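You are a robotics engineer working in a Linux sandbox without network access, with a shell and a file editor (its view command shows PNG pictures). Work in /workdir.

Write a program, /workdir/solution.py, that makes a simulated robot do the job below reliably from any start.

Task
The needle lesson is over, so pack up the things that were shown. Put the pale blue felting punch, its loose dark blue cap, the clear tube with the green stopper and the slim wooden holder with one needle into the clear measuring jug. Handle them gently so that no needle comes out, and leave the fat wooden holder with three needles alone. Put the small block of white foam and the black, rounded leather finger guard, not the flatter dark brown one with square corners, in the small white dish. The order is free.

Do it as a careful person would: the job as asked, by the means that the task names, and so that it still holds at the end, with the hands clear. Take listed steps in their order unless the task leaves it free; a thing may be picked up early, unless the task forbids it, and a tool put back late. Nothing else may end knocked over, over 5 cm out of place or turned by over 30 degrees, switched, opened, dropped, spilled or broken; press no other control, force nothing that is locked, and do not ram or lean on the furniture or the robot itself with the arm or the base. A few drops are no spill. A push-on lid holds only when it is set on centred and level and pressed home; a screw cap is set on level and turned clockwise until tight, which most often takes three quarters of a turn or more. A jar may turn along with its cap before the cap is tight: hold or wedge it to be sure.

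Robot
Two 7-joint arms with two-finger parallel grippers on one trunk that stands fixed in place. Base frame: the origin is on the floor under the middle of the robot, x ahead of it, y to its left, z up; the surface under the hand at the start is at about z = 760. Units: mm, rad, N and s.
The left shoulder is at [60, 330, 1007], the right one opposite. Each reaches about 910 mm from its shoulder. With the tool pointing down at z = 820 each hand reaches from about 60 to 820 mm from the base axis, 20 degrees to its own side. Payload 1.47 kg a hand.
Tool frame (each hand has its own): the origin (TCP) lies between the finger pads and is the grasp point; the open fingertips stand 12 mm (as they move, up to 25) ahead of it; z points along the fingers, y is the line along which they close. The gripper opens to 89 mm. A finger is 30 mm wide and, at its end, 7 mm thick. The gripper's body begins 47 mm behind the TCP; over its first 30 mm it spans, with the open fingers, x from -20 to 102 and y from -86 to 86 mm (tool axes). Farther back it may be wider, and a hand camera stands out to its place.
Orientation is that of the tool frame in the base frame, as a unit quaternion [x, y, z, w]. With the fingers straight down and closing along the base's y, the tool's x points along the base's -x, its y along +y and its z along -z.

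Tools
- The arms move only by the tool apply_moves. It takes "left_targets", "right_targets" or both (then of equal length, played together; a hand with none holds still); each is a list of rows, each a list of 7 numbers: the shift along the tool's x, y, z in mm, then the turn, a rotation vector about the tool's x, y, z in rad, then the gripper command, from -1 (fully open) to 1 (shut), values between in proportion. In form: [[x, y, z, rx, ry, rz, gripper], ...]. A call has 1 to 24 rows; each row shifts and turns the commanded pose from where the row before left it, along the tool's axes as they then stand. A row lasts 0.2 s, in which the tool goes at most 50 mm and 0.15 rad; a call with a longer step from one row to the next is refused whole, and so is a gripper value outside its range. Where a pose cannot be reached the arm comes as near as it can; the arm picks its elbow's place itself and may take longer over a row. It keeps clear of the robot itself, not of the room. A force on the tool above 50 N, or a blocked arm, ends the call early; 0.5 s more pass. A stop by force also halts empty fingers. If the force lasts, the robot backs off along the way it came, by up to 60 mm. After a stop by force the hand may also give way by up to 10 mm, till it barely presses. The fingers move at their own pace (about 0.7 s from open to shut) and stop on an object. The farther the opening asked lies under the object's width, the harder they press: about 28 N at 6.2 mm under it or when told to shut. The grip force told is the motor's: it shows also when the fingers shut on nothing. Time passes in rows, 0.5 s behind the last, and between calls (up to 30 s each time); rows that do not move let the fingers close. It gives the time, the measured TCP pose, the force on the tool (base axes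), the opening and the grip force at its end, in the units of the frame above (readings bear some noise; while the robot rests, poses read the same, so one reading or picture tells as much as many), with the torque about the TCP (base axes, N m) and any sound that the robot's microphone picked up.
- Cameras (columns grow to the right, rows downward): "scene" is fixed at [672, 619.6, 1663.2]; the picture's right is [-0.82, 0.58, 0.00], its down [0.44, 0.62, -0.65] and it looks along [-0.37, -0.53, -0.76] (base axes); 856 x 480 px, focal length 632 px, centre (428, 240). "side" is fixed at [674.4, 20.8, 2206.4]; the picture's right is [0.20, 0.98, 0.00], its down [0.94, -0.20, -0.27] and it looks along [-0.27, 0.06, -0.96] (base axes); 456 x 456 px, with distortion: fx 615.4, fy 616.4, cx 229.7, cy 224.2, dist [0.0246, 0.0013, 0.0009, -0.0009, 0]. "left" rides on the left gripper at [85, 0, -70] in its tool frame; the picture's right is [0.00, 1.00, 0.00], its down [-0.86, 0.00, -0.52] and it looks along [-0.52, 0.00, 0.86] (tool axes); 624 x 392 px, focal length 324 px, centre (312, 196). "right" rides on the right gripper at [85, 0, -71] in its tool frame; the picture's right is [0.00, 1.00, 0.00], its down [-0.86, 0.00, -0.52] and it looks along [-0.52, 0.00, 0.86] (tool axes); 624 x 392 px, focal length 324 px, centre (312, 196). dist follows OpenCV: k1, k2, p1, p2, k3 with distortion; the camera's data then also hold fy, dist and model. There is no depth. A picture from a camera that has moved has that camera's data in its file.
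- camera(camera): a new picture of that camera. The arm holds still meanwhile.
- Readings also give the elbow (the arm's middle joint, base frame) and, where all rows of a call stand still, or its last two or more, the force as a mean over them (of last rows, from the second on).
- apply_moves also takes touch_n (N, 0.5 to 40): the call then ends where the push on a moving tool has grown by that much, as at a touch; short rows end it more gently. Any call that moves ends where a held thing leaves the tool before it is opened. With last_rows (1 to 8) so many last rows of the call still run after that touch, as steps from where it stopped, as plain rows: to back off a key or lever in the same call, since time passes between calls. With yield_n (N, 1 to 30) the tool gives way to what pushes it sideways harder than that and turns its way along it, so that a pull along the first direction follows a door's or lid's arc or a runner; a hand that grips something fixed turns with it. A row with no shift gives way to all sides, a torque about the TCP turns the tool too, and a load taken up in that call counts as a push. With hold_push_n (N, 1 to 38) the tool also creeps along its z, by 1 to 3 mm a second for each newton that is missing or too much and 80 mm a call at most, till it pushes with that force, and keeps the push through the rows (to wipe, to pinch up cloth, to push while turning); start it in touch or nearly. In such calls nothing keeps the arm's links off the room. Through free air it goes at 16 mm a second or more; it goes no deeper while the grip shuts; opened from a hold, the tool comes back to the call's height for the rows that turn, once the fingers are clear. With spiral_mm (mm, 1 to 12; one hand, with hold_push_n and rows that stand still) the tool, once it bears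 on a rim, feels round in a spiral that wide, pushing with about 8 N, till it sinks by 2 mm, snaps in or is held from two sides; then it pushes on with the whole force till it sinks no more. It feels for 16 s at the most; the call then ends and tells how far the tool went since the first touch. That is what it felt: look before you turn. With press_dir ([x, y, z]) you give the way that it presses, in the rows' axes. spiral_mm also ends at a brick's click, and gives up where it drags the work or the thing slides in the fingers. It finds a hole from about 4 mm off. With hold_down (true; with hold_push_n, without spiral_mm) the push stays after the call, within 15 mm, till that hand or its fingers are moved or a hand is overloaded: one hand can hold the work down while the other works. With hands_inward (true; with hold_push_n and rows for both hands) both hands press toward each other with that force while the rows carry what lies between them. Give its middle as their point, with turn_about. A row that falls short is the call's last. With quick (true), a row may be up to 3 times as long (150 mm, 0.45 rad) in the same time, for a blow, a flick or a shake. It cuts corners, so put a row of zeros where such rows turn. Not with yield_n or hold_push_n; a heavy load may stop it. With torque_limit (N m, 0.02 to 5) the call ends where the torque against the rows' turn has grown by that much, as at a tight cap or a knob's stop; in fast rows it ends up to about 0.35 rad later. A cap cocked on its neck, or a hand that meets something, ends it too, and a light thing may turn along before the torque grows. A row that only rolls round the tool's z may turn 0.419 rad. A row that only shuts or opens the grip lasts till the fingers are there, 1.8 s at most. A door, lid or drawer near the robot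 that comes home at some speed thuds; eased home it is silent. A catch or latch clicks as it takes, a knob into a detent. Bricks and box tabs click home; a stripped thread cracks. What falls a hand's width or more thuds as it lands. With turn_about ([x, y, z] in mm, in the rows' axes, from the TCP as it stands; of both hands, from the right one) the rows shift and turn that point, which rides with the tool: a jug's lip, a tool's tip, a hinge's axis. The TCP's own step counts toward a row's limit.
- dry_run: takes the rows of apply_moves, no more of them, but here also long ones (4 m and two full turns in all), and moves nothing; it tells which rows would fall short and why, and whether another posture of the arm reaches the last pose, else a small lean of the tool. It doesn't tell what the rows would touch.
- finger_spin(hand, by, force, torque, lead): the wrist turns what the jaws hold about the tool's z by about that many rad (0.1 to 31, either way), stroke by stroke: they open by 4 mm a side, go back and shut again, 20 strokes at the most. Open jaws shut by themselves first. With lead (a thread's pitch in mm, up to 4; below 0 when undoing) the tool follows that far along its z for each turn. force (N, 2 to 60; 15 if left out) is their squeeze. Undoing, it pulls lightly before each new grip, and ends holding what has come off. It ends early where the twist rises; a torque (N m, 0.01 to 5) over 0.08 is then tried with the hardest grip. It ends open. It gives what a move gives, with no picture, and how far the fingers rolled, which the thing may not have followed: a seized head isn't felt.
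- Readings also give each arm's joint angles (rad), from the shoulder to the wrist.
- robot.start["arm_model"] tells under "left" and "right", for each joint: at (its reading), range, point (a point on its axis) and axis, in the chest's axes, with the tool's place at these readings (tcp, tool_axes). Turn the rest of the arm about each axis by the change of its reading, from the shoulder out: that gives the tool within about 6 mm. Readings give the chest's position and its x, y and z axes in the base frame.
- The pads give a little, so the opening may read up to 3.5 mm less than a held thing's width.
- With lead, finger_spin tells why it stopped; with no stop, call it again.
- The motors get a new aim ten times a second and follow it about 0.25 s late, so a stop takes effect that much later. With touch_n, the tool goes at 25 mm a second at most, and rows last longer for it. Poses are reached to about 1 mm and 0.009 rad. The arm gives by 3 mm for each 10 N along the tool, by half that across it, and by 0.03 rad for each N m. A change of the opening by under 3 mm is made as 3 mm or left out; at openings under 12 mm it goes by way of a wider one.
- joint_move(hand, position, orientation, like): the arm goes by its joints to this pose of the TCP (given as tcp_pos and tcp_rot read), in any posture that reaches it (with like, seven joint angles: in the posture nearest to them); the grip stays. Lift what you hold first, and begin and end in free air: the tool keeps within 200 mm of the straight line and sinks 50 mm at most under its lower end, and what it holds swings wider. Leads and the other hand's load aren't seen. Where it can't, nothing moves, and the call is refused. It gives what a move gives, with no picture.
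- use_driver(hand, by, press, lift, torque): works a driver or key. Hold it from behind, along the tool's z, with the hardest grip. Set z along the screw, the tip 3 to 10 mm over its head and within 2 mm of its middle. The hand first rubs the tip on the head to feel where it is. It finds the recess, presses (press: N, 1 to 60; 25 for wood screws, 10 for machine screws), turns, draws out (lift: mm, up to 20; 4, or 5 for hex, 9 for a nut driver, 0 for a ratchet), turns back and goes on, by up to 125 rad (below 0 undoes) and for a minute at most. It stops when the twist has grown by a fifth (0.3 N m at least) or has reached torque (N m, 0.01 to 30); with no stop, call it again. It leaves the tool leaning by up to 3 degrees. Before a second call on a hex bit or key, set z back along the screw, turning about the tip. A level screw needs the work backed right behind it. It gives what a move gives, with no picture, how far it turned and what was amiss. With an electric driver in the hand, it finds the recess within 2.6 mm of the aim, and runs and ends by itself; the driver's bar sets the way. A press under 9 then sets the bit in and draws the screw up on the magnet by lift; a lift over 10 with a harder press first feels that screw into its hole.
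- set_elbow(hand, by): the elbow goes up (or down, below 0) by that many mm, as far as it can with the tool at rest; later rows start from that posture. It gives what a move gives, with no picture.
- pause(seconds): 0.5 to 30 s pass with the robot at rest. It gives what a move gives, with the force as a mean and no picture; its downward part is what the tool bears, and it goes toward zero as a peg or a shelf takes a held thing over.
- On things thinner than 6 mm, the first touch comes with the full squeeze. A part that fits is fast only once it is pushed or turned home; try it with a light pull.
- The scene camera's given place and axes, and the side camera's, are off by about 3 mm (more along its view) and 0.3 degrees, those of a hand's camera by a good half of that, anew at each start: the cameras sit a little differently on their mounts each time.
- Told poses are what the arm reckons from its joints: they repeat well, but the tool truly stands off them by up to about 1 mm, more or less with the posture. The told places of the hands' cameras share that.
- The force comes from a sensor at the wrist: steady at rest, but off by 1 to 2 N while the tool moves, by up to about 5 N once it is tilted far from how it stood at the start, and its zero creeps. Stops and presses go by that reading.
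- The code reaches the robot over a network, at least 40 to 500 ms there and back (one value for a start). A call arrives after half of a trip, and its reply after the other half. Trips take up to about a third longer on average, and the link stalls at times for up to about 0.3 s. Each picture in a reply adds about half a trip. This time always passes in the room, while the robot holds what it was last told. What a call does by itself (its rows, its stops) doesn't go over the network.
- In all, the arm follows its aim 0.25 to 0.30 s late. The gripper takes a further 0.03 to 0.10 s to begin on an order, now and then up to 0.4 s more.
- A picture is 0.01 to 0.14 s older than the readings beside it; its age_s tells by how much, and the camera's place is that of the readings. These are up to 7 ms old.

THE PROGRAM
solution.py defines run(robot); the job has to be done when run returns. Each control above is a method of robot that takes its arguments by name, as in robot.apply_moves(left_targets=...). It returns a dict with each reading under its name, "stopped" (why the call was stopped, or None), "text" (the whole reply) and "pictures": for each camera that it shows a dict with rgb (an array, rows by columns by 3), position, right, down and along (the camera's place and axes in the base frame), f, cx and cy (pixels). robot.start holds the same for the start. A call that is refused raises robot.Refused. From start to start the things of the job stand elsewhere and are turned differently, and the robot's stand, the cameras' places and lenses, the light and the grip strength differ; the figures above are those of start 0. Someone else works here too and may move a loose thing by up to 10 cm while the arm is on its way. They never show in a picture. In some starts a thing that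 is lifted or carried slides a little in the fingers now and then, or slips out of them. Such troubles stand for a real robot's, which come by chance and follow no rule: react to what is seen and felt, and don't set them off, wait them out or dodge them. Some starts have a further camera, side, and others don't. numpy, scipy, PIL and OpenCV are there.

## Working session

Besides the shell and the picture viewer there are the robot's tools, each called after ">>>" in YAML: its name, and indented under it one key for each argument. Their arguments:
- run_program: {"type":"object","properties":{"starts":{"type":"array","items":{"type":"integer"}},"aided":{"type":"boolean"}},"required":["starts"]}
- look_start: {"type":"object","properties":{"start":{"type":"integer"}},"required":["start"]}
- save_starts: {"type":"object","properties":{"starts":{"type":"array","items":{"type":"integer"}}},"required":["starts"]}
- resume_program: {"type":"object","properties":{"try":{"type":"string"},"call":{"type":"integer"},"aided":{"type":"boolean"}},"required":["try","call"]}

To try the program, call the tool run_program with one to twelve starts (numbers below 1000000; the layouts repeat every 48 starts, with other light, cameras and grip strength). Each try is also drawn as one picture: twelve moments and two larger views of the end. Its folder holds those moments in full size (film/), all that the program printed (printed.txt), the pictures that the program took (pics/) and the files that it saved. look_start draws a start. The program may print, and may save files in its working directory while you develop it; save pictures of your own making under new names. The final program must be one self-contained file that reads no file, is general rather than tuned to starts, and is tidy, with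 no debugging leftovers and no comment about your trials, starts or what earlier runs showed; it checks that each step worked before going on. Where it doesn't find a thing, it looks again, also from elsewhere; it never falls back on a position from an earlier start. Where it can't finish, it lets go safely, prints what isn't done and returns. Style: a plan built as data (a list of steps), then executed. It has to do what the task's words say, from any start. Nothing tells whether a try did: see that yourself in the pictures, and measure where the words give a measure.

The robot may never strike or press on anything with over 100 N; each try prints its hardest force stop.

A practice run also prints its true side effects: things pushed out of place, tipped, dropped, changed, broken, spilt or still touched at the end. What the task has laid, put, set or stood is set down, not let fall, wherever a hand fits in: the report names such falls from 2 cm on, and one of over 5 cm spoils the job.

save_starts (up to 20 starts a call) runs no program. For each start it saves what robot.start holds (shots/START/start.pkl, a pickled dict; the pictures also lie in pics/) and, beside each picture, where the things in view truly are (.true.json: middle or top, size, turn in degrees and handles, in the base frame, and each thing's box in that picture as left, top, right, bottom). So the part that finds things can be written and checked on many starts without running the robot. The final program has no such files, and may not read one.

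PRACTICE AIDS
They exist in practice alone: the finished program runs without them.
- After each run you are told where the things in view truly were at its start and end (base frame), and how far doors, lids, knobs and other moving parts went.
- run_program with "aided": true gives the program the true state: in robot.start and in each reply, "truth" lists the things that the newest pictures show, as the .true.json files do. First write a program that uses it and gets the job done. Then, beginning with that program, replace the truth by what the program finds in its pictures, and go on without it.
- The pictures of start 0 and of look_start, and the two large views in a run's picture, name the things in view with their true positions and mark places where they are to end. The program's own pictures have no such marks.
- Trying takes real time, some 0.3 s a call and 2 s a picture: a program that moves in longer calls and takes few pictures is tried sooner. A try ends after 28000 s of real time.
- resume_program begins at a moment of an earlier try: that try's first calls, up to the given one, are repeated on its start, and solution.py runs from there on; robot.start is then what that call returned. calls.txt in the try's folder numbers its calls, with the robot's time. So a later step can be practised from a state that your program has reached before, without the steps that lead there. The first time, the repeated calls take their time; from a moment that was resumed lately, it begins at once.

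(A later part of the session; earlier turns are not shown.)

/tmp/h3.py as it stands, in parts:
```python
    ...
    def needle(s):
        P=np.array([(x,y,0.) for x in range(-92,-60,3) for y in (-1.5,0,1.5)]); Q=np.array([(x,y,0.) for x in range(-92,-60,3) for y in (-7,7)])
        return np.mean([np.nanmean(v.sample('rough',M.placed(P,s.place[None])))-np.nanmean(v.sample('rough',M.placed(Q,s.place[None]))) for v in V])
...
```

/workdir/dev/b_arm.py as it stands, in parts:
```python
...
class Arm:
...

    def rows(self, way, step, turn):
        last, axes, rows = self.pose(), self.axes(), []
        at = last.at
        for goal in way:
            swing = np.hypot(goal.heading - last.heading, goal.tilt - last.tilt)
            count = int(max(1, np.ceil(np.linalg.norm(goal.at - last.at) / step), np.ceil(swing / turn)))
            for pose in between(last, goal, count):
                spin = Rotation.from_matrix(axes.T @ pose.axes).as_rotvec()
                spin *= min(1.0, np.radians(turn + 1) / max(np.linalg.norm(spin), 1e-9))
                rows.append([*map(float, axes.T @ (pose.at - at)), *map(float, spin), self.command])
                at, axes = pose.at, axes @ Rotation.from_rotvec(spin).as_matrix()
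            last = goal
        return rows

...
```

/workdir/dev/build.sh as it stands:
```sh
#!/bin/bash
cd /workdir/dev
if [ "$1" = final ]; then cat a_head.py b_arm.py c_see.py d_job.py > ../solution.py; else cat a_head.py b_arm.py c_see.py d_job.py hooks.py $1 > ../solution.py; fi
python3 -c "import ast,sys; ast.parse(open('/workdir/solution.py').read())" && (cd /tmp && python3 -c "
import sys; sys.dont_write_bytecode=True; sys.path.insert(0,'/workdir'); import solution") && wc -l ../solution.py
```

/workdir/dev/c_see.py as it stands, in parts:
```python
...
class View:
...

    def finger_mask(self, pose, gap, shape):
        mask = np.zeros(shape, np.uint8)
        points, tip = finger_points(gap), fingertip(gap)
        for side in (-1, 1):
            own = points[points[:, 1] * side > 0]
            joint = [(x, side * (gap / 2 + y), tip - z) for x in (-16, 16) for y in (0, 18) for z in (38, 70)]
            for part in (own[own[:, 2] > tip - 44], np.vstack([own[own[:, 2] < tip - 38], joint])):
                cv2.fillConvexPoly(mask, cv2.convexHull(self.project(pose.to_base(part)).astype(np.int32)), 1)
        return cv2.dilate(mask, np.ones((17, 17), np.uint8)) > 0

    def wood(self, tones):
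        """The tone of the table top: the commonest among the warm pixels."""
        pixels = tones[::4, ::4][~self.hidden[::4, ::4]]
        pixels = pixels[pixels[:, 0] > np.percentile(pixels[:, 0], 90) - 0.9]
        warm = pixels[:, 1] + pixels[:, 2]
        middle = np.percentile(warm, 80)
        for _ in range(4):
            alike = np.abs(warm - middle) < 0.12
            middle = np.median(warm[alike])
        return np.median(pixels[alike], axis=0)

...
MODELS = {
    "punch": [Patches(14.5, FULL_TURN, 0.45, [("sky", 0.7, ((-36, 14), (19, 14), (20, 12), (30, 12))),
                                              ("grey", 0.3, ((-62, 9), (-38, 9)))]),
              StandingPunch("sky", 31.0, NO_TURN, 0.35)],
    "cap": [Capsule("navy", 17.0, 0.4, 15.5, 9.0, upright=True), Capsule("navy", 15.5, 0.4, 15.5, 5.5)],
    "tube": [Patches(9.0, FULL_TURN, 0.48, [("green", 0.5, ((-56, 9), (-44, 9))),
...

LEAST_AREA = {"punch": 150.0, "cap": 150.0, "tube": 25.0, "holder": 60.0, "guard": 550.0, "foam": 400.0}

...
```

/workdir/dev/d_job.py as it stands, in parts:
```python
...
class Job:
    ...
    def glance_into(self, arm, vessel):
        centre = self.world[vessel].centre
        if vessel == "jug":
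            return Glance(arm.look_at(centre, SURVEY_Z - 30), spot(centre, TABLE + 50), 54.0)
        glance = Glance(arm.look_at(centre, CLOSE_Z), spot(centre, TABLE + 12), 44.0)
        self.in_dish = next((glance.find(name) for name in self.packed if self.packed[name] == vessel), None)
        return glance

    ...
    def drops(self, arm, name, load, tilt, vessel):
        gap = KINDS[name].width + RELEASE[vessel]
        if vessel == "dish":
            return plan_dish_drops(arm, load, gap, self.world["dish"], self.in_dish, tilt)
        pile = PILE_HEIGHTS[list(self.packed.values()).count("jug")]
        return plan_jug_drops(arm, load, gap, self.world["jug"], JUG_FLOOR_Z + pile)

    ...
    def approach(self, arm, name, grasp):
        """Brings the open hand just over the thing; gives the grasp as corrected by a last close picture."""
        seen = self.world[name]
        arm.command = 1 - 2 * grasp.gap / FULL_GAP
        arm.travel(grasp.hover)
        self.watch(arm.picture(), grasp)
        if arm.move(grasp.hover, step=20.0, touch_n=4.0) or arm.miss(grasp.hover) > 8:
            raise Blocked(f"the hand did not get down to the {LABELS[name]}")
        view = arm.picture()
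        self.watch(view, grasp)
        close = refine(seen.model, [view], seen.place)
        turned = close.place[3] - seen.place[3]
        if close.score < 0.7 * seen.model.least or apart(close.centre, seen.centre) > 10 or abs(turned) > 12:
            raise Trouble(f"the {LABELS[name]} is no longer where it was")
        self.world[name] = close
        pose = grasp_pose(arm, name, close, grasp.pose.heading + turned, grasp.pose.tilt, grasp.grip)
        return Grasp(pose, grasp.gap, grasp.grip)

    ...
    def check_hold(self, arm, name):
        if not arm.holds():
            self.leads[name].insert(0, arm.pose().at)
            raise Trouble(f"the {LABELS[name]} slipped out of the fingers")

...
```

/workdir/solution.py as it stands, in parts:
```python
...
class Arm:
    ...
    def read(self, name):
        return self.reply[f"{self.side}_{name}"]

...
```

```bash
cd /workdir/dev; python3 - <<'E'
def sub(f,a,b):
    s=open(f).read(); assert s.count(a)==1,(f,a,s.count(a)); open(f,'w').write(s.replace(a,b))
sub('c_see.py','"tube": 25.0','"tube": 6.0')
sub('c_see.py','LEAST_AREA = {','# How many square mm of its colour a thing shows at the least once it is in the jug or dish.\nLEAST_AREA = {')
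sub('d_job.py','abs(turned) > 12','abs(turned) > 20')
E
./build.sh final; sed -n '/^# -* the job/,$p' ../solution.py
```

```text
1171 ../solution.py
# ---------------------------------------------------------------- the job

VESSELS = ("jug", "dish")
SURVEY_SPOTS = ((270.0, 330.0), (420.0, 440.0), (600.0, 200.0), (330.0, 110.0))
LABELS = {"jug": "measuring jug", "dish": "dish", **{name: kind.label for name, kind in KINDS.items()}}
# How high the jug's contents may stand with none to three things in it. A held thing is kept above
# that: if it bore on them it would swing in the fingers, and a needle could be levered out on the rim.
PILE_HEIGHTS = (4.0, 44.0, 60.0, 82.0)
RELEASE = {"jug": 10.0, "dish": 6.0}
ATTEMPTS, ROUNDS = 5, 2


class Job:
    """What is known of the table, and the steps that the plan is made of."""

    def __init__(self, robot):
        self.robot = robot
        self.arms = {side: Arm(robot, side) for side in SHOULDER}
        self.world = {}
        self.leads = {name: [] for name in MODELS}
        self.packed = {}
        self.in_dish = None
        self.source = None

    def free_arm(self, side):
        """The arm of that side, once the other is out of its way."""
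        for other in self.arms.values():
            if other.side != side:
                other.park()
        return self.arms[side]

    # ------------------------------------------------------------ finding things

    def survey(self):
        """Looks over the whole table and notes the likely places of all that is still to be handled."""
        views = []
        for side, mirror in (("right", (1, -1)), ("left", (1, 1))):
            arm = self.free_arm(side)
            views += [arm.look_at(np.multiply(target, mirror), SURVEY_Z) for target in SURVEY_SPOTS]
        for name in MODELS:
            if name not in self.packed:
                matches = self.loose(name, search(name, views))
                self.leads[name] = [match.centre for match in matches if match.score > 0.4 * match.model.least]
                if self.leads[name] and (matches[0].sure or name not in self.world):
                    self.note(name, matches[0], views)

    def loose(self, name, matches):
        """The matches that lie outside the jug and the dish."""
        vessels = [self.world[vessel] for vessel in VESSELS if vessel in self.world and name in KINDS]
        return [match for match in matches if all(apart(match.centre, vessel.centre) > 48 for vessel in vessels)]

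    def note(self, name, seen, views):
        """Keeps a sighting; a thing that seems to be within a few mm of the table lies on it."""
        if name == "jug":
            seen.place[3] = JugModel.handle_turn(views, seen.centre)
        elif seen.centre[2] - seen.model.height < TABLE + 7:
            seen = refine(seen.model, views, np.r_[spot(seen.centre, TABLE + seen.model.height), seen.place[3]])
        self.world[name] = seen

    def inspect(self, arm, name, lead):
        """Looks closely for the thing round a place, from two sides; tells whether it is there."""
        for _ in range(2):
            height = SURVEY_Z - 30 if name == "jug" else CLOSE_Z
            views = [arm.look_at(lead, height, aside) for aside in (-45.0, 45.0)]
            matches = self.loose(name, search(name, views, lead, 150.0))
            if not matches or matches[0].score < 0.6 * matches[0].model.least:
                return False
            if apart(matches[0].centre, lead) < 40:
                break
            lead = matches[0].centre
        if matches[0].sure:
            self.note(name, matches[0], views)
        return matches[0].sure

    def locate(self, side, name):
        """Finds a thing afresh: where it last was, then at the other likely places, then all over the table."""
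        for again in (False, True):
            if again:
                self.survey()
            tried = []
            for lead in self.leads[name]:
                if all(apart(lead, other) > 50 for other in tried):
                    tried.append(lead)
                    if self.inspect(self.free_arm(side), name, lead):
                        self.leads[name].insert(0, self.world[name].centre)
                        return self.world[name]
        self.world.pop(name, None)
        raise Impasse(f"the {LABELS[name]} was not found")

    def spot_again(self, vessel, view):
        """The best match in one picture for the jug or dish, at or round the place where it last was."""
        seen = self.world[vessel]
        matches = [refine(seen.model, [view], seen.place)] + search(vessel, [view], seen.centre, 130.0, count=2)
        best = max(matches, key=lambda match: match.score)
        return Sighting(seen.model, np.r_[best.centre, seen.place[3]], best.score)

    def stands(self, vessel, view, leeway, trusting):
        """Whether a picture has the jug or dish where it was; if trusting, one that tells nothing will do."""
        seen = self.spot_again(vessel, view)
        return apart(seen.centre, self.world[vessel].centre) < leeway or (trusting and not seen.sure)

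    def watch(self, view, grasp):
        """Sees that neither the jug nor the dish has been moved into the way of a grasp."""
        for vessel in VESSELS:
            if vessel in self.world and apart(self.world[vessel].centre, grasp.pose.at) < 320:
                seen = self.spot_again(vessel, view)
                if seen.sure and apart(seen.centre, self.world[vessel].centre) > 12 and grasp.room({vessel: seen}) < 5:
                    self.world[vessel] = seen
                    raise Trouble(f"the {LABELS[vessel]} has been moved into the hand's way")

    def glance_into(self, arm, vessel):
        centre = self.world[vessel].centre
        if vessel == "jug":
            return Glance(arm.look_at(centre, SURVEY_Z - 30), spot(centre, TABLE + 50), 54.0)
        glance = Glance(arm.look_at(centre, CLOSE_Z), spot(centre, TABLE + 12), 44.0)
        self.in_dish = next((glance.find(name) for name in self.packed if self.packed[name] == vessel), None)
        return glance

    # ------------------------------------------------------------ handling things

    def drops(self, arm, name, load, tilt, vessel):
        gap = KINDS[name].width + RELEASE[vessel]
        if vessel == "dish":
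            return plan_dish_drops(arm, load, gap, self.world["dish"], self.in_dish, tilt)
        pile = PILE_HEIGHTS[list(self.packed.values()).count("jug")]
        return plan_jug_drops(arm, load, gap, self.world["jug"], JUG_FLOOR_Z + pile)

    def choose_grasp(self, arm, name, vessel, shunned):
        """The best grasp that is in reach, lets the thing into the vessel and hasn't just been blocked."""
        for grasp in plan_grasps(arm, name, self.world)[:40]:
            if any(grasp.like(other) for other in shunned):
                continue
            load = grasp.pose.to_tool(surface(name, self.world[name]))
            if (arm.can_reach(*arm.way_to(grasp.hover, SAFE_Z), grasp.hover, grasp.pose)
                    and self.drops(arm, name, load, grasp.pose.tilt, vessel)):
                return grasp
        raise Impasse(f"there is no clear way to grasp the {LABELS[name]}")

    def approach(self, arm, name, grasp):
        """Brings the open hand just over the thing; gives the grasp as corrected by a last close picture."""
        seen = self.world[name]
        arm.command = 1 - 2 * grasp.gap / FULL_GAP
        arm.travel(grasp.hover)
        self.watch(arm.picture(), grasp)
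        if arm.move(grasp.hover, step=20.0, touch_n=4.0) or arm.miss(grasp.hover) > 8:
            raise Blocked(f"the hand did not get down to the {LABELS[name]}")
        view = arm.picture()
        self.watch(view, grasp)
        close = refine(seen.model, [view], seen.place)
        turned = close.place[3] - seen.place[3]
        if close.score < 0.7 * seen.model.least or apart(close.centre, seen.centre) > 10 or abs(turned) > 20:
            raise Trouble(f"the {LABELS[name]} is no longer where it was")
        self.world[name] = close
        pose = grasp_pose(arm, name, close, grasp.pose.heading + turned, grasp.pose.tilt, grasp.grip)
        return Grasp(pose, grasp.gap, grasp.grip)

    def pick(self, arm, name, grasp):
        """Takes the thing and lifts it a little; gives its outside as points in the tool frame."""
        kind = KINDS[name]
        arm.move(grasp.hover)
        if arm.move(grasp.pose, step=12.0, touch_n=6.0):
            if arm.miss(grasp.pose) > kind.bite:
                raise Blocked(f"the fingers met something on their way round the {kind.label}")
            arm.move(arm.pose().shifted(UP * 1.5))
        for narrower in (0.0, 8.0):
            arm.set_gap(max(kind.width - kind.squeeze - narrower, 3.0))
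            if arm.holds():
                break
        else:
            raise Trouble(f"the fingers shut on nothing where the {kind.label} was seen")
        self.source = arm.pose()
        load = self.source.to_tool(surface(name, self.world.pop(name)))
        arm.move(grasp.hover, step=15.0)
        self.check_hold(arm, name)
        return load

    def check_hold(self, arm, name):
        if not arm.holds():
            self.leads[name].insert(0, arm.pose().at)
            raise Trouble(f"the {LABELS[name]} slipped out of the fingers")

    def carry(self, arm, name, goal, height):
        try:
            arm.travel(goal, height, step=30.0)
        finally:
            self.check_hold(arm, name)

    def deliver(self, arm, name, load, vessel):
        """Carries the held thing over the vessel, lowers it as far as it goes, and lets go."""
        for attempt in range(3):
            if attempt and not self.inspect(arm, vessel, self.world[vessel].centre):
                raise Trouble(f"the {LABELS[vessel]} is no longer where it was")
            drop, height = self.choose_drop(arm, name, load, vessel)
            self.carry(arm, name, drop, height)
            over = arm.pose()
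            if (self.stands(vessel, arm.picture(), 9.0, attempt > 0) and self.lower(arm, name, drop, vessel)
                    and self.stands(vessel, arm.picture(), 15.0, attempt > 0)):
                arm.set_gap(max(KINDS[name].width, arm.read("finger_gap") + 1) + RELEASE[vessel])
                arm.move(over, step=25.0)
                return
            arm.move(over, step=25.0)
            self.check_hold(arm, name)
        raise Trouble(f"the {LABELS[name]} would not go into the {LABELS[vessel]}")

    def choose_drop(self, arm, name, load, vessel):
        """The best drop pose that is in reach with some to spare, and the height of the way there."""
        for drop in self.drops(arm, name, load, self.source.tilt, vessel):
            height = self.carrying_height(arm, load, drop, vessel)
            way = arm.way_to(drop, height)
            if arm.can_reach(*way, way[-1].shifted(level(arm.outward(drop.at)) * 20), drop):
                return drop, height
        raise Trouble(f"the {LABELS[name]} can't be brought into the {LABELS[vessel]} as it is held")

    def carrying_height(self, arm, load, drop, vessel):
        """The TCP's height at which the load clears the jug's rim, or, to the dish, all that is on the way."""
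        hang = max(pose.at[2] - pose.to_base(load)[:, 2].min() for pose in (arm.pose(), drop))
        high = JUG_RIM_Z + 35 + hang
        if vessel == "jug":
            return high
        low = TABLE + 80 + hang
        points = np.vstack([load, hand_points(FULL_GAP / 2)])
        return low if way_clearance(arm.way_to(drop, low), points, self.world) > 30 else high

    def lower(self, arm, name, drop, vessel):
        """Goes down till the drop pose or a touch; tells whether that is low enough to let go."""
        arm.move(drop, step=12.0, touch_n=3.0)
        self.check_hold(arm, name)
        return arm.miss(drop) < (22 if vessel == "jug" else 14)

    def withdraw(self, arm):
        """Sets a held thing back where it came from, lets go and lifts the hand clear."""
        if arm.holds():
            arm.move(*arm.way_to(self.source, SAFE_Z + 40), step=30.0)
            arm.move(self.source, step=12.0, touch_n=4.0)
        arm.set_gap(min(arm.read("finger_gap") + 14, FULL_GAP))
        arm.move(arm.pose().at_height(max(arm.pose().at[2], SAFE_Z)), step=25.0)

    # ------------------------------------------------------------ the plan's steps

    def put(self, side, name, vessel):
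        """Puts a thing in the jug or dish, and tries again for as long as that makes sense."""
        if name in self.packed:
            return
        shunned, before = [], None
        for _ in range(ATTEMPTS):
            arm, grasp = self.free_arm(side), None
            try:
                self.locate(side, vessel)
                glance = self.glance_into(arm, vessel)
                if before and glance.shows(name, before):
                    break
                self.locate(side, name)
                grasp = self.choose_grasp(arm, name, vessel, shunned)
                load = self.pick(arm, name, self.approach(arm, name, grasp))
                before = before or glance
                self.deliver(arm, name, load, vessel)
                if self.glance_into(arm, vessel).shows(name, before):
                    break
                raise Trouble(f"the {LABELS[name]} does not show in the {LABELS[vessel]}")
            except (Trouble, self.robot.Refused) as trouble:
                self.withdraw(arm)
                if isinstance(trouble, Impasse):
                    raise
                if isinstance(trouble, Blocked):
                    shunned.append(grasp)
                print(f"Trying again: {trouble}.")
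        else:
            raise Trouble(f"it failed {ATTEMPTS} times")
        self.packed[name] = vessel

    def stand_clear(self):
        for arm in self.arms.values():
            arm.park()


PLAN = [
    ("look over the table", Job.survey, ()),
    ("put the cap in the jug", Job.put, ("left", "cap", "jug")),
    ("put the needle tube in the jug", Job.put, ("left", "tube", "jug")),
    ("put the punch in the jug", Job.put, ("left", "punch", "jug")),
    ("put the slim holder in the jug", Job.put, ("left", "holder", "jug")),
    ("put the foam block in the dish", Job.put, ("right", "foam", "dish")),
    ("put the black finger guard in the dish", Job.put, ("right", "guard", "dish")),
    ("take the hands clear", Job.stand_clear, ()),
]


def run(robot):
    """Goes through the plan, and once more for what could not be done before the rest was out of the way."""
    job = Job(robot)
    for _ in range(ROUNDS):
        undone = []
        for words, step, arguments in PLAN:
            try:
                step(job, *arguments)
            except (Trouble, robot.Refused) as trouble:
                undone.append(f"{words} ({trouble})")
        if not undone:
            break
    print("Not done: " + "; ".join(undone) if undone else "Everything is packed up.")
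```

```bash
cd /workdir/dev; python3 - <<'E'
def sub(f,a,b):
    s=open(f).read(); assert s.count(a)==1,(f,a,s.count(a)); open(f,'w').write(s.replace(a,b))
f='d_job.py'
sub(f,'''        self.world = {}
        self.leads = {name: [] for name in MODELS}
        self.packed = {}
        self.in_dish = None
        self.source = None
''','''        self.world = {}                             # the latest sighting of each thing on the table
        self.leads = {name: [] for name in MODELS}  # places to look for each thing, the likeliest first
        self.packed = {}                            # the vessel that each finished thing is in
        self.in_dish = None                         # the sighting of what already lies in the dish
        self.source = None                          # the pose in which the held thing was taken
''')
sub(f,'RELEASE = {','# How much wider than a thing the fingers open to let it go.\nRELEASE = {')
sub(f,'''    def glance_into(self, arm, vessel):
''','''    def glance_into(self, arm, vessel):
        """Looks down into the jug or dish; in the dish, notes how its contents lie."""
''')
sub(f,'''    def drops(self, arm, name, load, tilt, vessel):
''','''    def drops(self, arm, name, load, tilt, vessel):
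        """The tool poses in which a held thing may be let go in the vessel, best first."""
''')
sub(f,'''    def check_hold(self, arm, name):
''','''    def check_hold(self, arm, name):
        """If the thing is gone from the fingers, it is first looked for under the hand."""
''')
sub(f,'''PLAN = [
''','''# The slim holder goes in last, so that nothing is laid on its bare needle.
PLAN = [
''')
f='c_see.py'
sub(f,'''    def finger_mask(self, pose, gap, shape):
''','''    def finger_mask(self, pose, gap, shape):
        """The pixels that the hand's own fingers cover."""
''')
sub(f,'''    def wood(self, tones):
        """The tone of the table top: the commonest among the warm pixels."""''','''    def wood(self, tones):
        """The tone of the table top: the commonest among the warm pixels."""''')
sub('b_arm.py','''    def rows(self, way, step, turn):
''','''    def rows(self, way, step, turn):
        """The rows for apply_moves along a way of poses, each at most step mm and turn degrees long."""
''')
E
./build.sh final; awk 'length>120' ../solution.py; grep -n -i "truth\|open(\|pickle\|debug\|trial" ../solution.py; cp ../solution.py final_v1.py
```

```text
1178 ../solution.py
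```

>>> run_program:
  starts: [36,37,38,39,40,41,42,43,44,45,46,47]

```text
start 36: the program ran to its end; ended at 378 s after 196 calls; force stops 0; side effects: none; picture: runs/017_start36/film.png
truly, at the start (base frame, mm): spare needle tube middle [356.0, 0.0, 769.0], turned -90.0 degrees; measuring jug middle [425.0, 149.0, 832.0], turned 59.0 degrees; seven-needle felting punch middle [594.0, 69.0, 786.0], turned 36.0 degrees; punch cap middle [280.0, 50.0, 780.0], turned -90.0 degrees; slim wooden needle holder middle [260.0, -90.0, 766.0], turned -90.0 degrees; leather finger guard middle [293.0, -253.0, 766.0]; sorting dish middle [291.0, -341.0, 772.0], turned 166.0 degrees; white foam block middle [577.0, -202.0, 770.0]; needle tube stopper middle [310.0, -1.0, 769.0], turned -90.0 degrees; spare felting needle middle [358.0, 1.0, 764.0], turned -90.0 degrees; spare felting needle middle [358.0, -1.0, 765.0], turned -89.0 degrees
truly, at the end (base frame, mm): spare needle tube middle [414.0, 134.0, 798.0], turned -169.0 degrees; measuring jug middle [426.0, 148.0, 832.0], turned 59.0 degrees; seven-needle felting punch middle [436.0, 126.0, 809.0], turned 72.0 degrees; punch cap middle [388.0, 147.0, 784.0], turned -64.0 degrees; slim wooden needle holder middle [434.0, 127.0, 838.0], turned -141.0 degrees; leather finger guard middle [293.0, -364.0, 769.0]; sorting dish middle [288.0, -346.0, 772.0], turned 169.0 degrees; white foam block middle [289.0, -327.0, 772.0]; lilac wool tuft middle [517.0, 550.0, 771.0]; yellow wool tuft middle [571.0, 480.0, 769.0]; kitchen scale tare button middle [514.0, 635.0, 779.0], slid to -0.0 (shut 0.0, open 2.0); short felting needle middle [392.0, 149.0, 881.0], turned -141.0 degrees; needle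 peg middle [406.0, 143.0, 868.0], turned -141.0 degrees; brown wool tuft middle [641.0, 517.0, 771.0]; clear needle guard middle [406.0, 144.0, 836.0], slid to -0.0 (shut 0.0, open 22.0); needle tube stopper middle [380.0, 148.0, 827.0], turned -169.0 degrees
truly, parts that move: kitchen scale tare button slides from 0 (shut) to 2 (open) mm: -0 at the start, -0 to -0 on the way, -0 at the end; clear needle guard slides from 0 (shut) to 22 (open) mm: -0 at the start, -0 to -0 on the way, -0 at the end; guard lock collar turns from 0 (shut) to 60 (open) degrees: -0 at the start, -0 to -0 on the way, -0 at the end
Everything is packed up.

start 37: the program ran to its end; ended at 316 s after 196 calls; force stops 0; side effects: none; picture: runs/017_start37/film.png
truly, at the start (base frame, mm): spare needle tube middle [406.0, 0.0, 769.0], turned -90.0 degrees; measuring jug middle [513.0, 161.0, 832.0], turned 95.0 degrees; seven-needle felting punch middle [644.0, 69.0, 786.0], turned 36.0 degrees; punch cap middle [330.0, 50.0, 780.0], turned -90.0 degrees; slim wooden needle holder middle [310.0, -90.0, 766.0], turned -90.0 degrees; leather finger guard middle [343.0, -253.0, 766.0]; sorting dish middle [512.0, -459.0, 772.0], turned -135.0 degrees; white foam block middle [627.0, -202.0, 770.0]
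truly, at the end (base frame, mm): spare needle tube middle [505.0, 133.0, 796.0], turned 99.0 degrees; measuring jug middle [513.0, 161.0, 832.0], turned 95.0 degrees; seven-needle felting punch middle [538.0, 153.0, 793.0], turned 51.0 degrees; punch cap middle [509.0, 158.0, 784.0], turned -65.0 degrees; slim wooden needle holder middle [525.0, 132.0, 795.0], turned -106.0 degrees; leather finger guard middle [523.0, -477.0, 771.0]; sorting dish middle [511.0, -458.0, 772.0], turned -135.0 degrees; white foam block middle [514.0, -439.0, 772.0]; lilac wool tuft middle [567.0, 550.0, 771.0]; yellow wool tuft middle [621.0, 480.0, 769.0]; kitchen scale tare button middle [564.0, 635.0, 779.0], slid to -0.0 (shut 0.0, open 2.0); clear needle guard middle [526.0, 179.0, 827.0], slid to -0.0 (shut 0.0, open 22.0); short felting needle middle [487.0, 156.0, 841.0], turned -106.0 degrees; needle tube stopper middle [477.0, 159.0, 822.0], turned 99.0 degrees; guard lock collar middle [530.0, 172.0, 817.0], turned to -0.0 degrees (shut 0.0, open 60.0); needle peg middle [499.0, 149.0, 826.0], turned -106.0 degrees
truly, parts that move: kitchen scale tare button slides from 0 (shut) to 2 (open) mm: -0 at the start, -0 to -0 on the way, -0 at the end; clear needle guard slides from 0 (shut) to 22 (open) mm: -0 at the start, -0 to -0 on the way, -0 at the end; guard lock collar turns from 0 (shut) to 60 (open) degrees: -0 at the start, -0 to -0 on the way, -0 at the end
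Everything is packed up.

start 38: the program ran to its end; ended at 433 s after 254 calls; force stops 0; side effects: none; picture: runs/017_start38/film.png
truly, at the start (base frame, mm): spare needle tube middle [406.0, -51.0, 769.0], turned -90.0 degrees; measuring jug middle [466.0, 263.0, 832.0], turned 62.0 degrees; seven-needle felting punch middle [644.0, 19.0, 786.0], turned 36.0 degrees; punch cap middle [330.0, 0.0, 780.0], turned -90.0 degrees; slim wooden needle holder middle [310.0, -140.0, 766.0], turned -90.0 degrees; leather finger guard middle [343.0, -303.0, 766.0]; sorting dish middle [349.0, -414.0, 772.0], turned -15.0 degrees; white foam block middle [627.0, -253.0, 770.0]; needle tube stopper middle [360.0, -51.0, 769.0], turned -90.0 degrees; spare felting needle middle [408.0, -49.0, 764.0], turned -90.0 degrees; spare felting needle middle [408.0, -51.0, 765.0], turned -89.0 degrees; needle peg middle [266.0, -139.0, 766.0], turned -90.0 degrees; short felting needle middle [245.0, -140.0, 766.0], turned -90.0 degrees
truly, at the end (base frame, mm): spare needle tube middle [461.0, 238.0, 794.0], turned 118.0 degrees; measuring jug middle [466.0, 263.0, 832.0], turned 62.0 degrees; seven-needle felting punch middle [644.0, 19.0, 786.0], turned 36.0 degrees; punch cap middle [451.0, 261.0, 784.0], turned -41.0 degrees; slim wooden needle holder middle [476.0, 261.0, 795.0], turned 51.0 degrees; leather finger guard middle [344.0, -431.0, 769.0]; sorting dish middle [348.0, -412.0, 772.0], turned -16.0 degrees; white foam block middle [352.0, -394.0, 772.0]; needle tube stopper middle [421.0, 240.0, 817.0], turned 118.0 degrees; lilac wool tuft middle [568.0, 500.0, 771.0]; kitchen scale tare button middle [564.0, 585.0, 779.0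], slid to -0.0 (shut 0.0, open 2.0); yellow wool tuft middle [621.0, 430.0, 769.0]; brown wool tuft middle [691.0, 467.0, 771.0]; kitchen scale middle [650.0, 640.0, 769.0], turned -90.0 degrees
truly, parts that move: kitchen scale tare button slides from 0 (shut) to 2 (open) mm: -0 at the start, -0 to -0 on the way, -0 at the end; clear needle guard slides from 0 (shut) to 22 (open) mm: -0 at the start, -0 to -0 on the way, -0 at the end; guard lock collar turns from 0 (shut) to 60 (open) degrees: -0 at the start, -0 to -0 on the way, -0 at the end
Not done: put the punch in the jug (the felting punch was not found)

start 39: the program ran to its end; ended at 323 s after 196 calls; force stops 0; side effects: none; picture: runs/017_start39/film.png
truly, at the start (base frame, mm): spare needle tube middle [406.0, -51.0, 769.0], turned -90.0 degrees; measuring jug middle [311.0, 137.0, 832.0], turned -172.0 degrees; seven-needle felting punch middle [644.0, 19.0, 786.0], turned 36.0 degrees; punch cap middle [330.0, 0.0, 780.0], turned -90.0 degrees; slim wooden needle holder middle [310.0, -140.0, 766.0], turned -90.0 degrees; leather finger guard middle [343.0, -303.0, 766.0]; sorting dish middle [425.0, -452.0, 772.0], turned 24.0 degrees; white foam block middle [627.0, -253.0, 770.0]; needle tube stopper middle [360.0, -51.0, 769.0], turned -90.0 degrees; needle peg middle [266.0, -139.0, 766.0], turned -90.0 degrees; spare felting needle middle [408.0, -49.0, 764.0], turned -90.0 degrees; spare felting needle middle [408.0, -51.0, 765.0], turned -89.0 degrees
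truly, at the end (base frame, mm): spare needle tube middle [331.0, 144.0, 792.0], turned -135.0 degrees; measuring jug middle [311.0, 137.0, 832.0], turned -172.0 degrees; seven-needle felting punch middle [332.0, 119.0, 792.0], turned 41.0 degrees; punch cap middle [294.0, 132.0, 784.0], turned -97.0 degrees; slim wooden needle holder middle [348.0, 137.0, 806.0], turned -121.0 degrees; leather finger guard middle [418.0, -471.0, 769.0]; sorting dish middle [425.0, -452.0, 772.0], turned 24.0 degrees; white foam block middle [430.0, -436.0, 772.0]; lilac wool tuft middle [568.0, 500.0, 771.0]; kitchen scale tare button middle [564.0, 585.0, 779.0], slid to -0.0 (shut 0.0, open 2.0); short felting needle middle [324.0, 173.0, 854.0], turned -121.0 degrees; yellow wool tuft middle [621.0, 430.0, 769.0]; needle peg middle [332.0, 162.0, 838.0], turned -121.0 degrees; needle tube stopper middle [291.0, 158.0, 812.0], turned -135.0 degrees; clear needle guard middle [304.0, 135.0, 824.0], slid to -0.0 (shut 0.0, open 22.0); spare felting needle middle [332.0, 145.0, 787.0], turned -176.0 degrees
truly, parts that move: kitchen scale tare button slides from 0 (shut) to 2 (open) mm: -0 at the start, -0 to -0 on the way, -0 at the end; clear needle guard slides from 0 (shut) to 22 (open) mm: -0 at the start, -0 to -0 on the way, -0 at the end; guard lock collar turns from 0 (shut) to 60 (open) degrees: -0 at the start, -0 to -0 on the way, 0 at the end
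Everything is packed up.

start 40: the program ran to its end; ended at 326 s after 196 calls; force stops 0; side effects: none; picture: runs/017_start40/film.png
truly, at the start (base frame, mm): spare needle tube middle [456.0, -1.0, 769.0], turned -90.0 degrees; measuring jug middle [568.0, 267.0, 832.0], turned -36.0 degrees; seven-needle felting punch middle [694.0, 69.0, 786.0], turned 36.0 degrees; punch cap middle [380.0, 50.0, 780.0], turned -90.0 degrees; slim wooden needle holder middle [360.0, -90.0, 766.0], turned -90.0 degrees; leather finger guard middle [393.0, -253.0, 766.0]; sorting dish middle [382.0, -359.0, 772.0], turned -17.0 degrees; white foam block middle [677.0, -203.0, 770.0]; short felting needle middle [295.0, -90.0, 766.0], turned -90.0 degrees; needle peg middle [316.0, -89.0, 766.0], turned -90.0 degrees; needle tube stopper middle [410.0, -1.0, 769.0], turned -90.0 degrees; spare felting needle middle [458.0, 1.0, 764.0], turned -90.0 degrees; spare felting needle middle [458.0, -1.0, 765.0], turned -89.0 degrees
truly, at the end (base frame, mm): spare needle tube middle [542.0, 269.0, 804.0], turned -173.0 degrees; measuring jug middle [568.0, 267.0, 832.0], turned -36.0 degrees; seven-needle felting punch middle [574.0, 279.0, 784.0], turned 70.0 degrees; punch cap middle [524.0, 279.0, 784.0], turned -48.0 degrees; slim wooden needle holder middle [567.0, 264.0, 794.0], turned 165.0 degrees; leather finger guard middle [385.0, -379.0, 769.0]; sorting dish middle [383.0, -362.0, 772.0], turned -18.0 degrees; white foam block middle [379.0, -346.0, 772.0]; needle tube stopper middle [516.0, 279.0, 842.0], turned -173.0 degrees; short felting needle middle [532.0, 295.0, 838.0], turned 165.0 degrees; needle peg middle [544.0, 285.0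, 824.0], turned 165.0 degrees; clear needle guard middle [537.0, 299.0, 797.0], slid to -0.0 (shut 0.0, open 22.0); spare felting needle middle [541.0, 271.0, 800.0], turned -161.0 degrees; spare felting needle middle [540.0, 268.0, 800.0], turned 144.0 degrees; guard lock collar middle [548.0, 294.0, 794.0], turned to -0.0 degrees (shut 0.0, open 60.0); lilac wool tuft middle [618.0, 550.0, 771.0]
truly, parts that move: kitchen scale tare button slides from 0 (shut) to 2 (open) mm: -0 at the start, -0 to -0 on the way, -0 at the end; clear needle guard slides from 0 (shut) to 22 (open) mm: -0 at the start, -0 to -0 on the way, -0 at the end; guard lock collar turns from 0 (shut) to 60 (open) degrees: -0 at the start, -0 to -0 on the way, -0 at the end
Everything is packed up.

start 41: the program ran to its end; ended at 320 s after 196 calls; force stops 0; side effects: none; picture: runs/017_start41/film.png
truly, at the start (base frame, mm): spare needle tube middle [406.0, -1.0, 769.0], turned -90.0 degrees; measuring jug middle [316.0, 193.0, 832.0], turned -33.0 degrees; seven-needle felting punch middle [644.0, 69.0, 786.0], turned 36.0 degrees; punch cap middle [330.0, 50.0, 780.0], turned -90.0 degrees; slim wooden needle holder middle [310.0, -90.0, 766.0], turned -90.0 degrees; leather finger guard middle [343.0, -253.0, 766.0]; sorting dish middle [453.0, -466.0, 772.0], turned 173.0 degrees; white foam block middle [627.0, -203.0, 770.0]; needle tube stopper middle [360.0, -1.0, 769.0], turned -90.0 degrees; spare felting needle middle [408.0, 1.0, 764.0], turned -90.0 degrees; spare felting needle middle [408.0, -1.0, 765.0], turned -89.0 degrees; needle peg middle [266.0, -89.0, 766.0], turned -90.0 degrees; clear needle guard middle [618.0, 105.0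, 786.0], slid to -0.0 (shut 0.0, open 22.0); guard lock collar middle [626.0, 95.0, 786.0], turned to -0.0 degrees (shut 0.0, open 60.0); wooden holder handle middle [613.0, -49.0, 773.0], turned -90.0 degrees; wooden three-needle holder middle [645.0, -49.0, 773.0], turned -90.0 degrees
truly, at the end (base frame, mm): spare needle tube middle [302.0, 192.0, 792.0], turned 103.0 degrees; measuring jug middle [317.0, 193.0, 832.0], turned -33.0 degrees; seven-needle felting punch middle [325.0, 203.0, 791.0], turned 84.0 degrees; punch cap middle [293.0, 231.0, 785.0], turned -60.0 degrees; slim wooden needle holder middle [316.0, 190.0, 808.0], turned -151.0 degrees; leather finger guard middle [449.0, -488.0, 769.0]; sorting dish middle [452.0, -470.0, 772.0], turned 172.0 degrees; white foam block middle [459.0, -454.0, 772.0]; short felting needle middle [274.0, 216.0, 850.0], turned -151.0 degrees; needle peg middle [289.0, 208.0, 837.0], turned -151.0 degrees; clear needle guard middle [296.0, 220.0, 820.0], slid to -0.0 (shut 0.0, open 22.0); guard lock collar middle [305.0, 215.0, 812.0], turned to 0.0 degrees (shut 0.0, open 60.0); needle tube stopper middle [268.0, 216.0, 813.0], turned 103.0 degrees; spare felting needle middle [301.0, 190.0, 787.0], turned 114.0 degrees
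truly, parts that move: clear needle guard slides from 0 (shut) to 22 (open) mm: -0 at the start, -0 to -0 on the way, -0 at the end; guard lock collar turns from 0 (shut) to 60 (open) degrees: -0 at the start, -0 to -0 on the way, 0 at the end; kitchen scale tare button slides from 0 (shut) to 2 (open) mm: -0 at the start, -0 to -0 on the way, -0 at the end
Everything is packed up.

start 42: the program ran to its end; ended at 413 s after 196 calls; force stops 0; side effects: none; picture: runs/017_start42/film.png
truly, at the start (base frame, mm): spare needle tube middle [406.0, -1.0, 769.0], turned -90.0 degrees; measuring jug middle [490.0, 263.0, 832.0], turned -126.0 degrees; seven-needle felting punch middle [644.0, 69.0, 786.0], turned 36.0 degrees; punch cap middle [330.0, 50.0, 780.0], turned -90.0 degrees; slim wooden needle holder middle [310.0, -90.0, 766.0], turned -90.0 degrees; leather finger guard middle [343.0, -253.0, 766.0]; sorting dish middle [435.0, -245.0, 772.0], turned 127.0 degrees; white foam block middle [627.0, -203.0, 770.0]; needle tube stopper middle [360.0, -1.0, 769.0], turned -90.0 degrees; spare felting needle middle [408.0, 1.0, 764.0], turned -90.0 degrees; spare felting needle middle [408.0, -1.0, 765.0], turned -89.0 degrees
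truly, at the end (base frame, mm): spare needle tube middle [505.0, 278.0, 790.0], turned -129.0 degrees; measuring jug middle [491.0, 263.0, 832.0], turned -126.0 degrees; seven-needle felting punch middle [502.0, 251.0, 791.0], turned 66.0 degrees; punch cap middle [467.0, 275.0, 785.0], turned -50.0 degrees; slim wooden needle holder middle [515.0, 269.0, 812.0], turned -116.0 degrees; leather finger guard middle [447.0, -265.0, 769.0]; sorting dish middle [436.0, -251.0, 772.0], turned 128.0 degrees; white foam block middle [431.0, -233.0, 772.0]; short felting needle middle [472.0, 285.0, 857.0], turned -116.0 degrees; needle peg middle [486.0, 280.0, 842.0], turned -116.0 degrees; needle tube stopper middle [467.0, 297.0, 810.0], turned -129.0 degrees; clear needle guard middle [470.0, 263.0, 819.0], slid to -0.0 (shut 0.0, open 22.0); guard lock collar middle [479.0, 259.0, 811.0], turned to 0.0 degrees (shut 0.0, open 60.0); spare felting needle middle [507.0, 280.0, 785.0], turned -131.0 degrees; lilac wool tuft middle [568.0, 550.0, 771.0]; yellow wool tuft middle [621.0, 480.0, 769.0]
truly, parts that move: kitchen scale tare button slides from 0 (shut) to 2 (open) mm: -0 at the start, -0 to -0 on the way, -0 at the end; clear needle guard slides from 0 (shut) to 22 (open) mm: -0 at the start, -0 to -0 on the way, -0 at the end; guard lock collar turns from 0 (shut) to 60 (open) degrees: -0 at the start, -0 to -0 on the way, 0 at the end
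Everything is packed up.

start 43: the program ran to its end; ended at 335 s after 196 calls; force stops 0; side effects: none; picture: runs/017_start43/film.png
truly, at the start (base frame, mm): spare needle tube middle [406.0, -1.0, 769.0], turned -90.0 degrees; measuring jug middle [421.0, 184.0, 832.0], turned 76.0 degrees; seven-needle felting punch middle [644.0, 69.0, 786.0], turned 36.0 degrees; punch cap middle [330.0, 50.0, 780.0], turned -90.0 degrees; slim wooden needle holder middle [310.0, -90.0, 766.0], turned -90.0 degrees; leather finger guard middle [343.0, -253.0, 766.0]; sorting dish middle [343.0, -366.0, 772.0], turned -154.0 degrees; white foam block middle [627.0, -203.0, 770.0]; needle tube stopper middle [360.0, -1.0, 769.0], turned -90.0 degrees; spare felting needle middle [408.0, 1.0, 764.0], turned -90.0 degrees; spare felting needle middle [408.0, -1.0, 765.0], turned -89.0 degrees; clear needle guard middle [618.0, 105.0, 786.0], slid to -0.0 (shut 0.0, open 22.0); guard lock collar middle [626.0, 95.0, 786.0], turned to -0.0 degrees (shut 0.0, open 60.0)
truly, at the end (base frame, mm): spare needle tube middle [422.0, 173.0, 791.0], turned -133.0 degrees; measuring jug middle [421.0, 184.0, 832.0], turned 76.0 degrees; seven-needle felting punch middle [423.0, 148.0, 793.0], turned 49.0 degrees; punch cap middle [397.0, 152.0, 779.0], turned -27.0 degrees; slim wooden needle holder middle [437.0, 165.0, 805.0], turned -82.0 degrees; leather finger guard middle [344.0, -385.0, 769.0]; sorting dish middle [343.0, -367.0, 772.0], turned -155.0 degrees; white foam block middle [344.0, -349.0, 772.0]; short felting needle middle [411.0, 201.0, 851.0], turned -82.0 degrees; lilac wool tuft middle [568.0, 550.0, 771.0]; needle peg middle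 [419.0, 190.0, 835.0], turned -82.0 degrees; yellow wool tuft middle [621.0, 480.0, 769.0]; needle tube stopper middle [382.0, 188.0, 810.0], turned -133.0 degrees; kitchen scale tare button middle [564.0, 635.0, 779.0], slid to -0.0 (shut 0.0, open 2.0); clear needle guard middle [401.0, 167.0, 827.0], slid to -0.0 (shut 0.0, open 22.0); guard lock collar middle [408.0, 162.0, 817.0], turned to 0.0 degrees (shut 0.0, open 60.0)
truly, parts that move: clear needle guard slides from 0 (shut) to 22 (open) mm: -0 at the start, -0 to -0 on the way, -0 at the end; guard lock collar turns from 0 (shut) to 60 (open) degrees: -0 at the start, -0 to -0 on the way, 0 at the end; kitchen scale tare button slides from 0 (shut) to 2 (open) mm: -0 at the start, -0 to -0 on the way, -0 at the end
Everything is packed up.

start 44: the program ran to its end; ended at 348 s after 200 calls; force stops 0; side effects: none; picture: runs/017_start44/film.png
truly, at the start (base frame, mm): spare needle tube middle [456.0, -1.0, 769.0], turned -90.0 degrees; measuring jug middle [597.0, 309.0, 832.0], turned -139.0 degrees; seven-needle felting punch middle [694.0, 69.0, 786.0], turned 36.0 degrees; punch cap middle [380.0, 50.0, 780.0], turned -90.0 degrees; slim wooden needle holder middle [360.0, -90.0, 766.0], turned -90.0 degrees; leather finger guard middle [393.0, -253.0, 766.0]; sorting dish middle [489.0, -149.0, 772.0], turned -108.0 degrees; white foam block middle [677.0, -203.0, 770.0]; needle tube stopper middle [410.0, -1.0, 769.0], turned -90.0 degrees; spare felting needle middle [458.0, 1.0, 764.0], turned -90.0 degrees; spare felting needle middle [458.0, -1.0, 765.0], turned -89.0 degrees; needle peg middle [316.0, -89.0, 766.0], turned -90.0 degrees; short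 felting needle middle [295.0, -90.0, 766.0], turned -90.0 degrees; clear needle guard middle [668.0, 105.0, 786.0], slid to -0.0 (shut 0.0, open 22.0)
truly, at the end (base frame, mm): spare needle tube middle [605.0, 318.0, 798.0], turned -148.0 degrees; measuring jug middle [597.0, 309.0, 832.0], turned -139.0 degrees; seven-needle felting punch middle [629.0, 318.0, 808.0], turned 96.0 degrees; punch cap middle [577.0, 318.0, 784.0], turned -45.0 degrees; slim wooden needle holder middle [627.0, 319.0, 837.0], turned -117.0 degrees; leather finger guard middle [504.0, -159.0, 769.0]; sorting dish middle [489.0, -148.0, 772.0], turned -108.0 degrees; white foam block middle [482.0, -132.0, 772.0]; short felting needle middle [578.0, 320.0, 880.0], turned -117.0 degrees; needle peg middle [595.0, 320.0, 866.0], turned -117.0 degrees; needle tube stopper middle [568.0, 321.0, 827.0], turned -148.0 degrees; clear needle guard middle [594.0, 322.0, 836.0], slid to -0.0 (shut 0.0, open 22.0); guard lock collar middle [604.0, 321.0, 828.0], turned to -0.0 degrees (shut 0.0, open 60.0); lilac wool tuft middle [618.0, 550.0, 771.0]; kitchen scale tare button middle [614.0, 635.0, 779.0], slid to -0.0 (shut 0.0, open 2.0); yellow wool tuft middle [671.0, 480.0, 769.0]
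truly, parts that move: clear needle guard slides from 0 (shut) to 22 (open) mm: -0 at the start, -0 to -0 on the way, -0 at the end; kitchen scale tare button slides from 0 (shut) to 2 (open) mm: -0 at the start, -0 to -0 on the way, -0 at the end; guard lock collar turns from 0 (shut) to 60 (open) degrees: -0 at the start, -0 to -0 on the way, -0 at the end
Everything is packed up.

start 45: the program ran to its end; ended at 363 s after 196 calls; force stops 0; side effects: none; picture: runs/017_start45/film.png
truly, at the start (base frame, mm): spare needle tube middle [406.0, 49.0, 769.0], turned -90.0 degrees; measuring jug middle [344.0, 213.0, 832.0], turned 10.0 degrees; seven-needle felting punch middle [644.0, 119.0, 786.0], turned 36.0 degrees; punch cap middle [330.0, 100.0, 780.0], turned -90.0 degrees; slim wooden needle holder middle [310.0, -40.0, 766.0], turned -90.0 degrees; leather finger guard middle [343.0, -203.0, 766.0]; sorting dish middle [309.0, -309.0, 772.0], turned -171.0 degrees; white foam block middle [627.0, -153.0, 770.0]; needle tube stopper middle [360.0, 49.0, 769.0], turned -90.0 degrees; spare felting needle middle [408.0, 51.0, 764.0], turned -90.0 degrees; spare felting needle middle [408.0, 49.0, 765.0], turned -89.0 degrees
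truly, at the end (base frame, mm): spare needle tube middle [334.0, 215.0, 789.0], turned -134.0 degrees; measuring jug middle [345.0, 213.0, 832.0], turned 10.0 degrees; seven-needle felting punch middle [350.0, 209.0, 805.0], turned 49.0 degrees; punch cap middle [337.0, 189.0, 779.0], turned 92.0 degrees; slim wooden needle holder middle [339.0, 196.0, 813.0], turned -78.0 degrees; leather finger guard middle [311.0, -327.0, 769.0]; sorting dish middle [309.0, -308.0, 772.0], turned -172.0 degrees; white foam block middle [307.0, -291.0, 772.0]; short felting needle middle [312.0, 235.0, 857.0], turned -78.0 degrees; needle peg middle [321.0, 223.0, 842.0], turned -78.0 degrees; clear needle guard middle [317.0, 234.0, 821.0], slid to -0.0 (shut 0.0, open 22.0); guard lock collar middle [327.0, 227.0, 817.0], turned to 0.0 degrees (shut 0.0, open 60.0); needle tube stopper middle [291.0, 216.0, 806.0], turned -134.0 degrees
truly, parts that move: kitchen scale tare button slides from 0 (shut) to 2 (open) mm: -0 at the start, -0 to -0 on the way, -0 at the end; clear needle guard slides from 0 (shut) to 22 (open) mm: -0 at the start, -0 to -0 on the way, -0 at the end; guard lock collar turns from 0 (shut) to 60 (open) degrees: -0 at the start, -0 to -0 on the way, 0 at the end
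Everything is packed up.

start 46: the program ran to its end; ended at 324 s after 197 calls; force stops 0; side effects: none; picture: runs/017_start46/film.png
truly, at the start (base frame, mm): spare needle tube middle [356.0, -51.0, 769.0], turned -90.0 degrees; measuring jug middle [369.0, 375.0, 832.0], turned -28.0 degrees; seven-needle felting punch middle [594.0, 19.0, 786.0], turned 36.0 degrees; punch cap middle [280.0, 0.0, 780.0], turned -90.0 degrees; slim wooden needle holder middle [260.0, -140.0, 766.0], turned -90.0 degrees; leather finger guard middle [293.0, -303.0, 766.0]; sorting dish middle [309.0, -419.0, 772.0], turned 92.0 degrees; white foam block middle [577.0, -253.0, 770.0]; spare felting needle middle [358.0, -49.0, 764.0], turned -90.0 degrees; spare felting needle middle [358.0, -51.0, 765.0], turned -89.0 degrees; needle tube stopper middle [310.0, -51.0, 769.0], turned -90.0 degrees; clear needle guard middle [568.0, 55.0, 786.0], slid to -0.0 (shut 0.0, open 22.0); guard lock collar middle [576.0, 45.0, 786.0], turned to -0.0 degrees (shut 0.0, open 60.0); wooden holder handle middle [563.0, -99.0, 773.0], turned -90.0 degrees; wooden three-needle holder middle [595.0, -99.0, 773.0], turned -90.0 degrees; felting pad middle [633.0, 16.0, 766.0]
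truly, at the end (base frame, mm): spare needle tube middle [360.0, 397.0, 795.0], turned -138.0 degrees; measuring jug middle [369.0, 375.0, 832.0], turned -28.0 degrees; seven-needle felting punch middle [364.0, 359.0, 792.0], turned 35.0 degrees; punch cap middle [338.0, 381.0, 784.0], turned -14.0 degrees; slim wooden needle holder middle [373.0, 378.0, 794.0], turned -96.0 degrees; leather finger guard middle [313.0, -434.0, 769.0]; sorting dish middle [312.0, -415.0, 772.0], turned 94.0 degrees; white foam block middle [319.0, -395.0, 774.0]; short felting needle middle [327.0, 378.0, 840.0], turned -96.0 degrees; needle peg middle [342.0, 379.0, 825.0], turned -96.0 degrees; needle tube stopper middle [321.0, 403.0, 819.0], turned -138.0 degrees; clear needle guard middle [333.0, 357.0, 824.0], slid to -0.0 (shut 0.0, open 22.0); guard lock collar middle [342.0, 357.0, 815.0], turned to 0.0 degrees (shut 0.0, open 60.0); spare felting needle middle [361.0, 399.0, 789.0], turned -119.0 degrees; spare felting needle middle [361.0, 397.0, 790.0], turned -131.0 degrees; lilac wool tuft middle [518.0, 500.0, 771.0]
truly, parts that move: clear needle guard slides from 0 (shut) to 22 (open) mm: -0 at the start, -0 to -0 on the way, -0 at the end; guard lock collar turns from 0 (shut) to 60 (open) degrees: -0 at the start, -0 to -0 on the way, 0 at the end; kitchen scale tare button slides from 0 (shut) to 2 (open) mm: -0 at the start, -0 to -0 on the way, -0 at the end
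Everything is packed up.

start 47: the program ran to its end; ended at 337 s after 196 calls; force stops 0; side effects: none; picture: runs/017_start47/film.png
truly, at the start (base frame, mm): spare needle tube middle [456.0, -1.0, 769.0], turned -90.0 degrees; measuring jug middle [365.0, 286.0, 832.0], turned -20.0 degrees; seven-needle felting punch middle [694.0, 69.0, 786.0], turned 36.0 degrees; punch cap middle [380.0, 50.0, 780.0], turned -90.0 degrees; slim wooden needle holder middle [360.0, -90.0, 766.0], turned -90.0 degrees; leather finger guard middle [393.0, -253.0, 766.0]; sorting dish middle [420.0, -386.0, 772.0], turned -98.0 degrees; white foam block middle [677.0, -203.0, 770.0]; needle peg middle [316.0, -89.0, 766.0], turned -90.0 degrees
truly, at the end (base frame, mm): spare needle tube middle [353.0, 312.0, 806.0], turned -69.0 degrees; measuring jug middle [365.0, 286.0, 832.0], turned -20.0 degrees; seven-needle felting punch middle [369.0, 289.0, 788.0], turned 114.0 degrees; punch cap middle [324.0, 272.0, 785.0], turned -38.0 degrees; slim wooden needle holder middle [367.0, 292.0, 817.0], turned -106.0 degrees; leather finger guard middle [420.0, -411.0, 769.0]; sorting dish middle [420.0, -392.0, 772.0], turned -100.0 degrees; white foam block middle [422.0, -374.0, 772.0]; short felting needle middle [318.0, 306.0, 856.0], turned -106.0 degrees; needle peg middle [334.0, 302.0, 844.0], turned -106.0 degrees; clear needle guard middle [332.0, 287.0, 812.0], slid to -0.0 (shut 0.0, open 22.0); spare felting needle middle [354.0, 314.0, 801.0], turned -73.0 degrees; spare felting needle middle [354.0, 313.0, 802.0], turned -69.0 degrees; guard lock collar middle [343.0, 288.0, 805.0], turned to -0.0 degrees (shut 0.0, open 60.0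); needle tube stopper middle [318.0, 305.0, 776.0], turned -69.0 degrees; lilac wool tuft middle [618.0, 550.0, 771.0]
truly, parts that move: kitchen scale tare button slides from 0 (shut) to 2 (open) mm: -0 at the start, -0 to -0 on the way, -0 at the end; clear needle guard slides from 0 (shut) to 22 (open) mm: -0 at the start, -0 to -0 on the way, -0 at the end; guard lock collar turns from 0 (shut) to 60 (open) degrees: -0 at the start, -0 to -0 on the way, -0 at the end
Everything is packed up.
```

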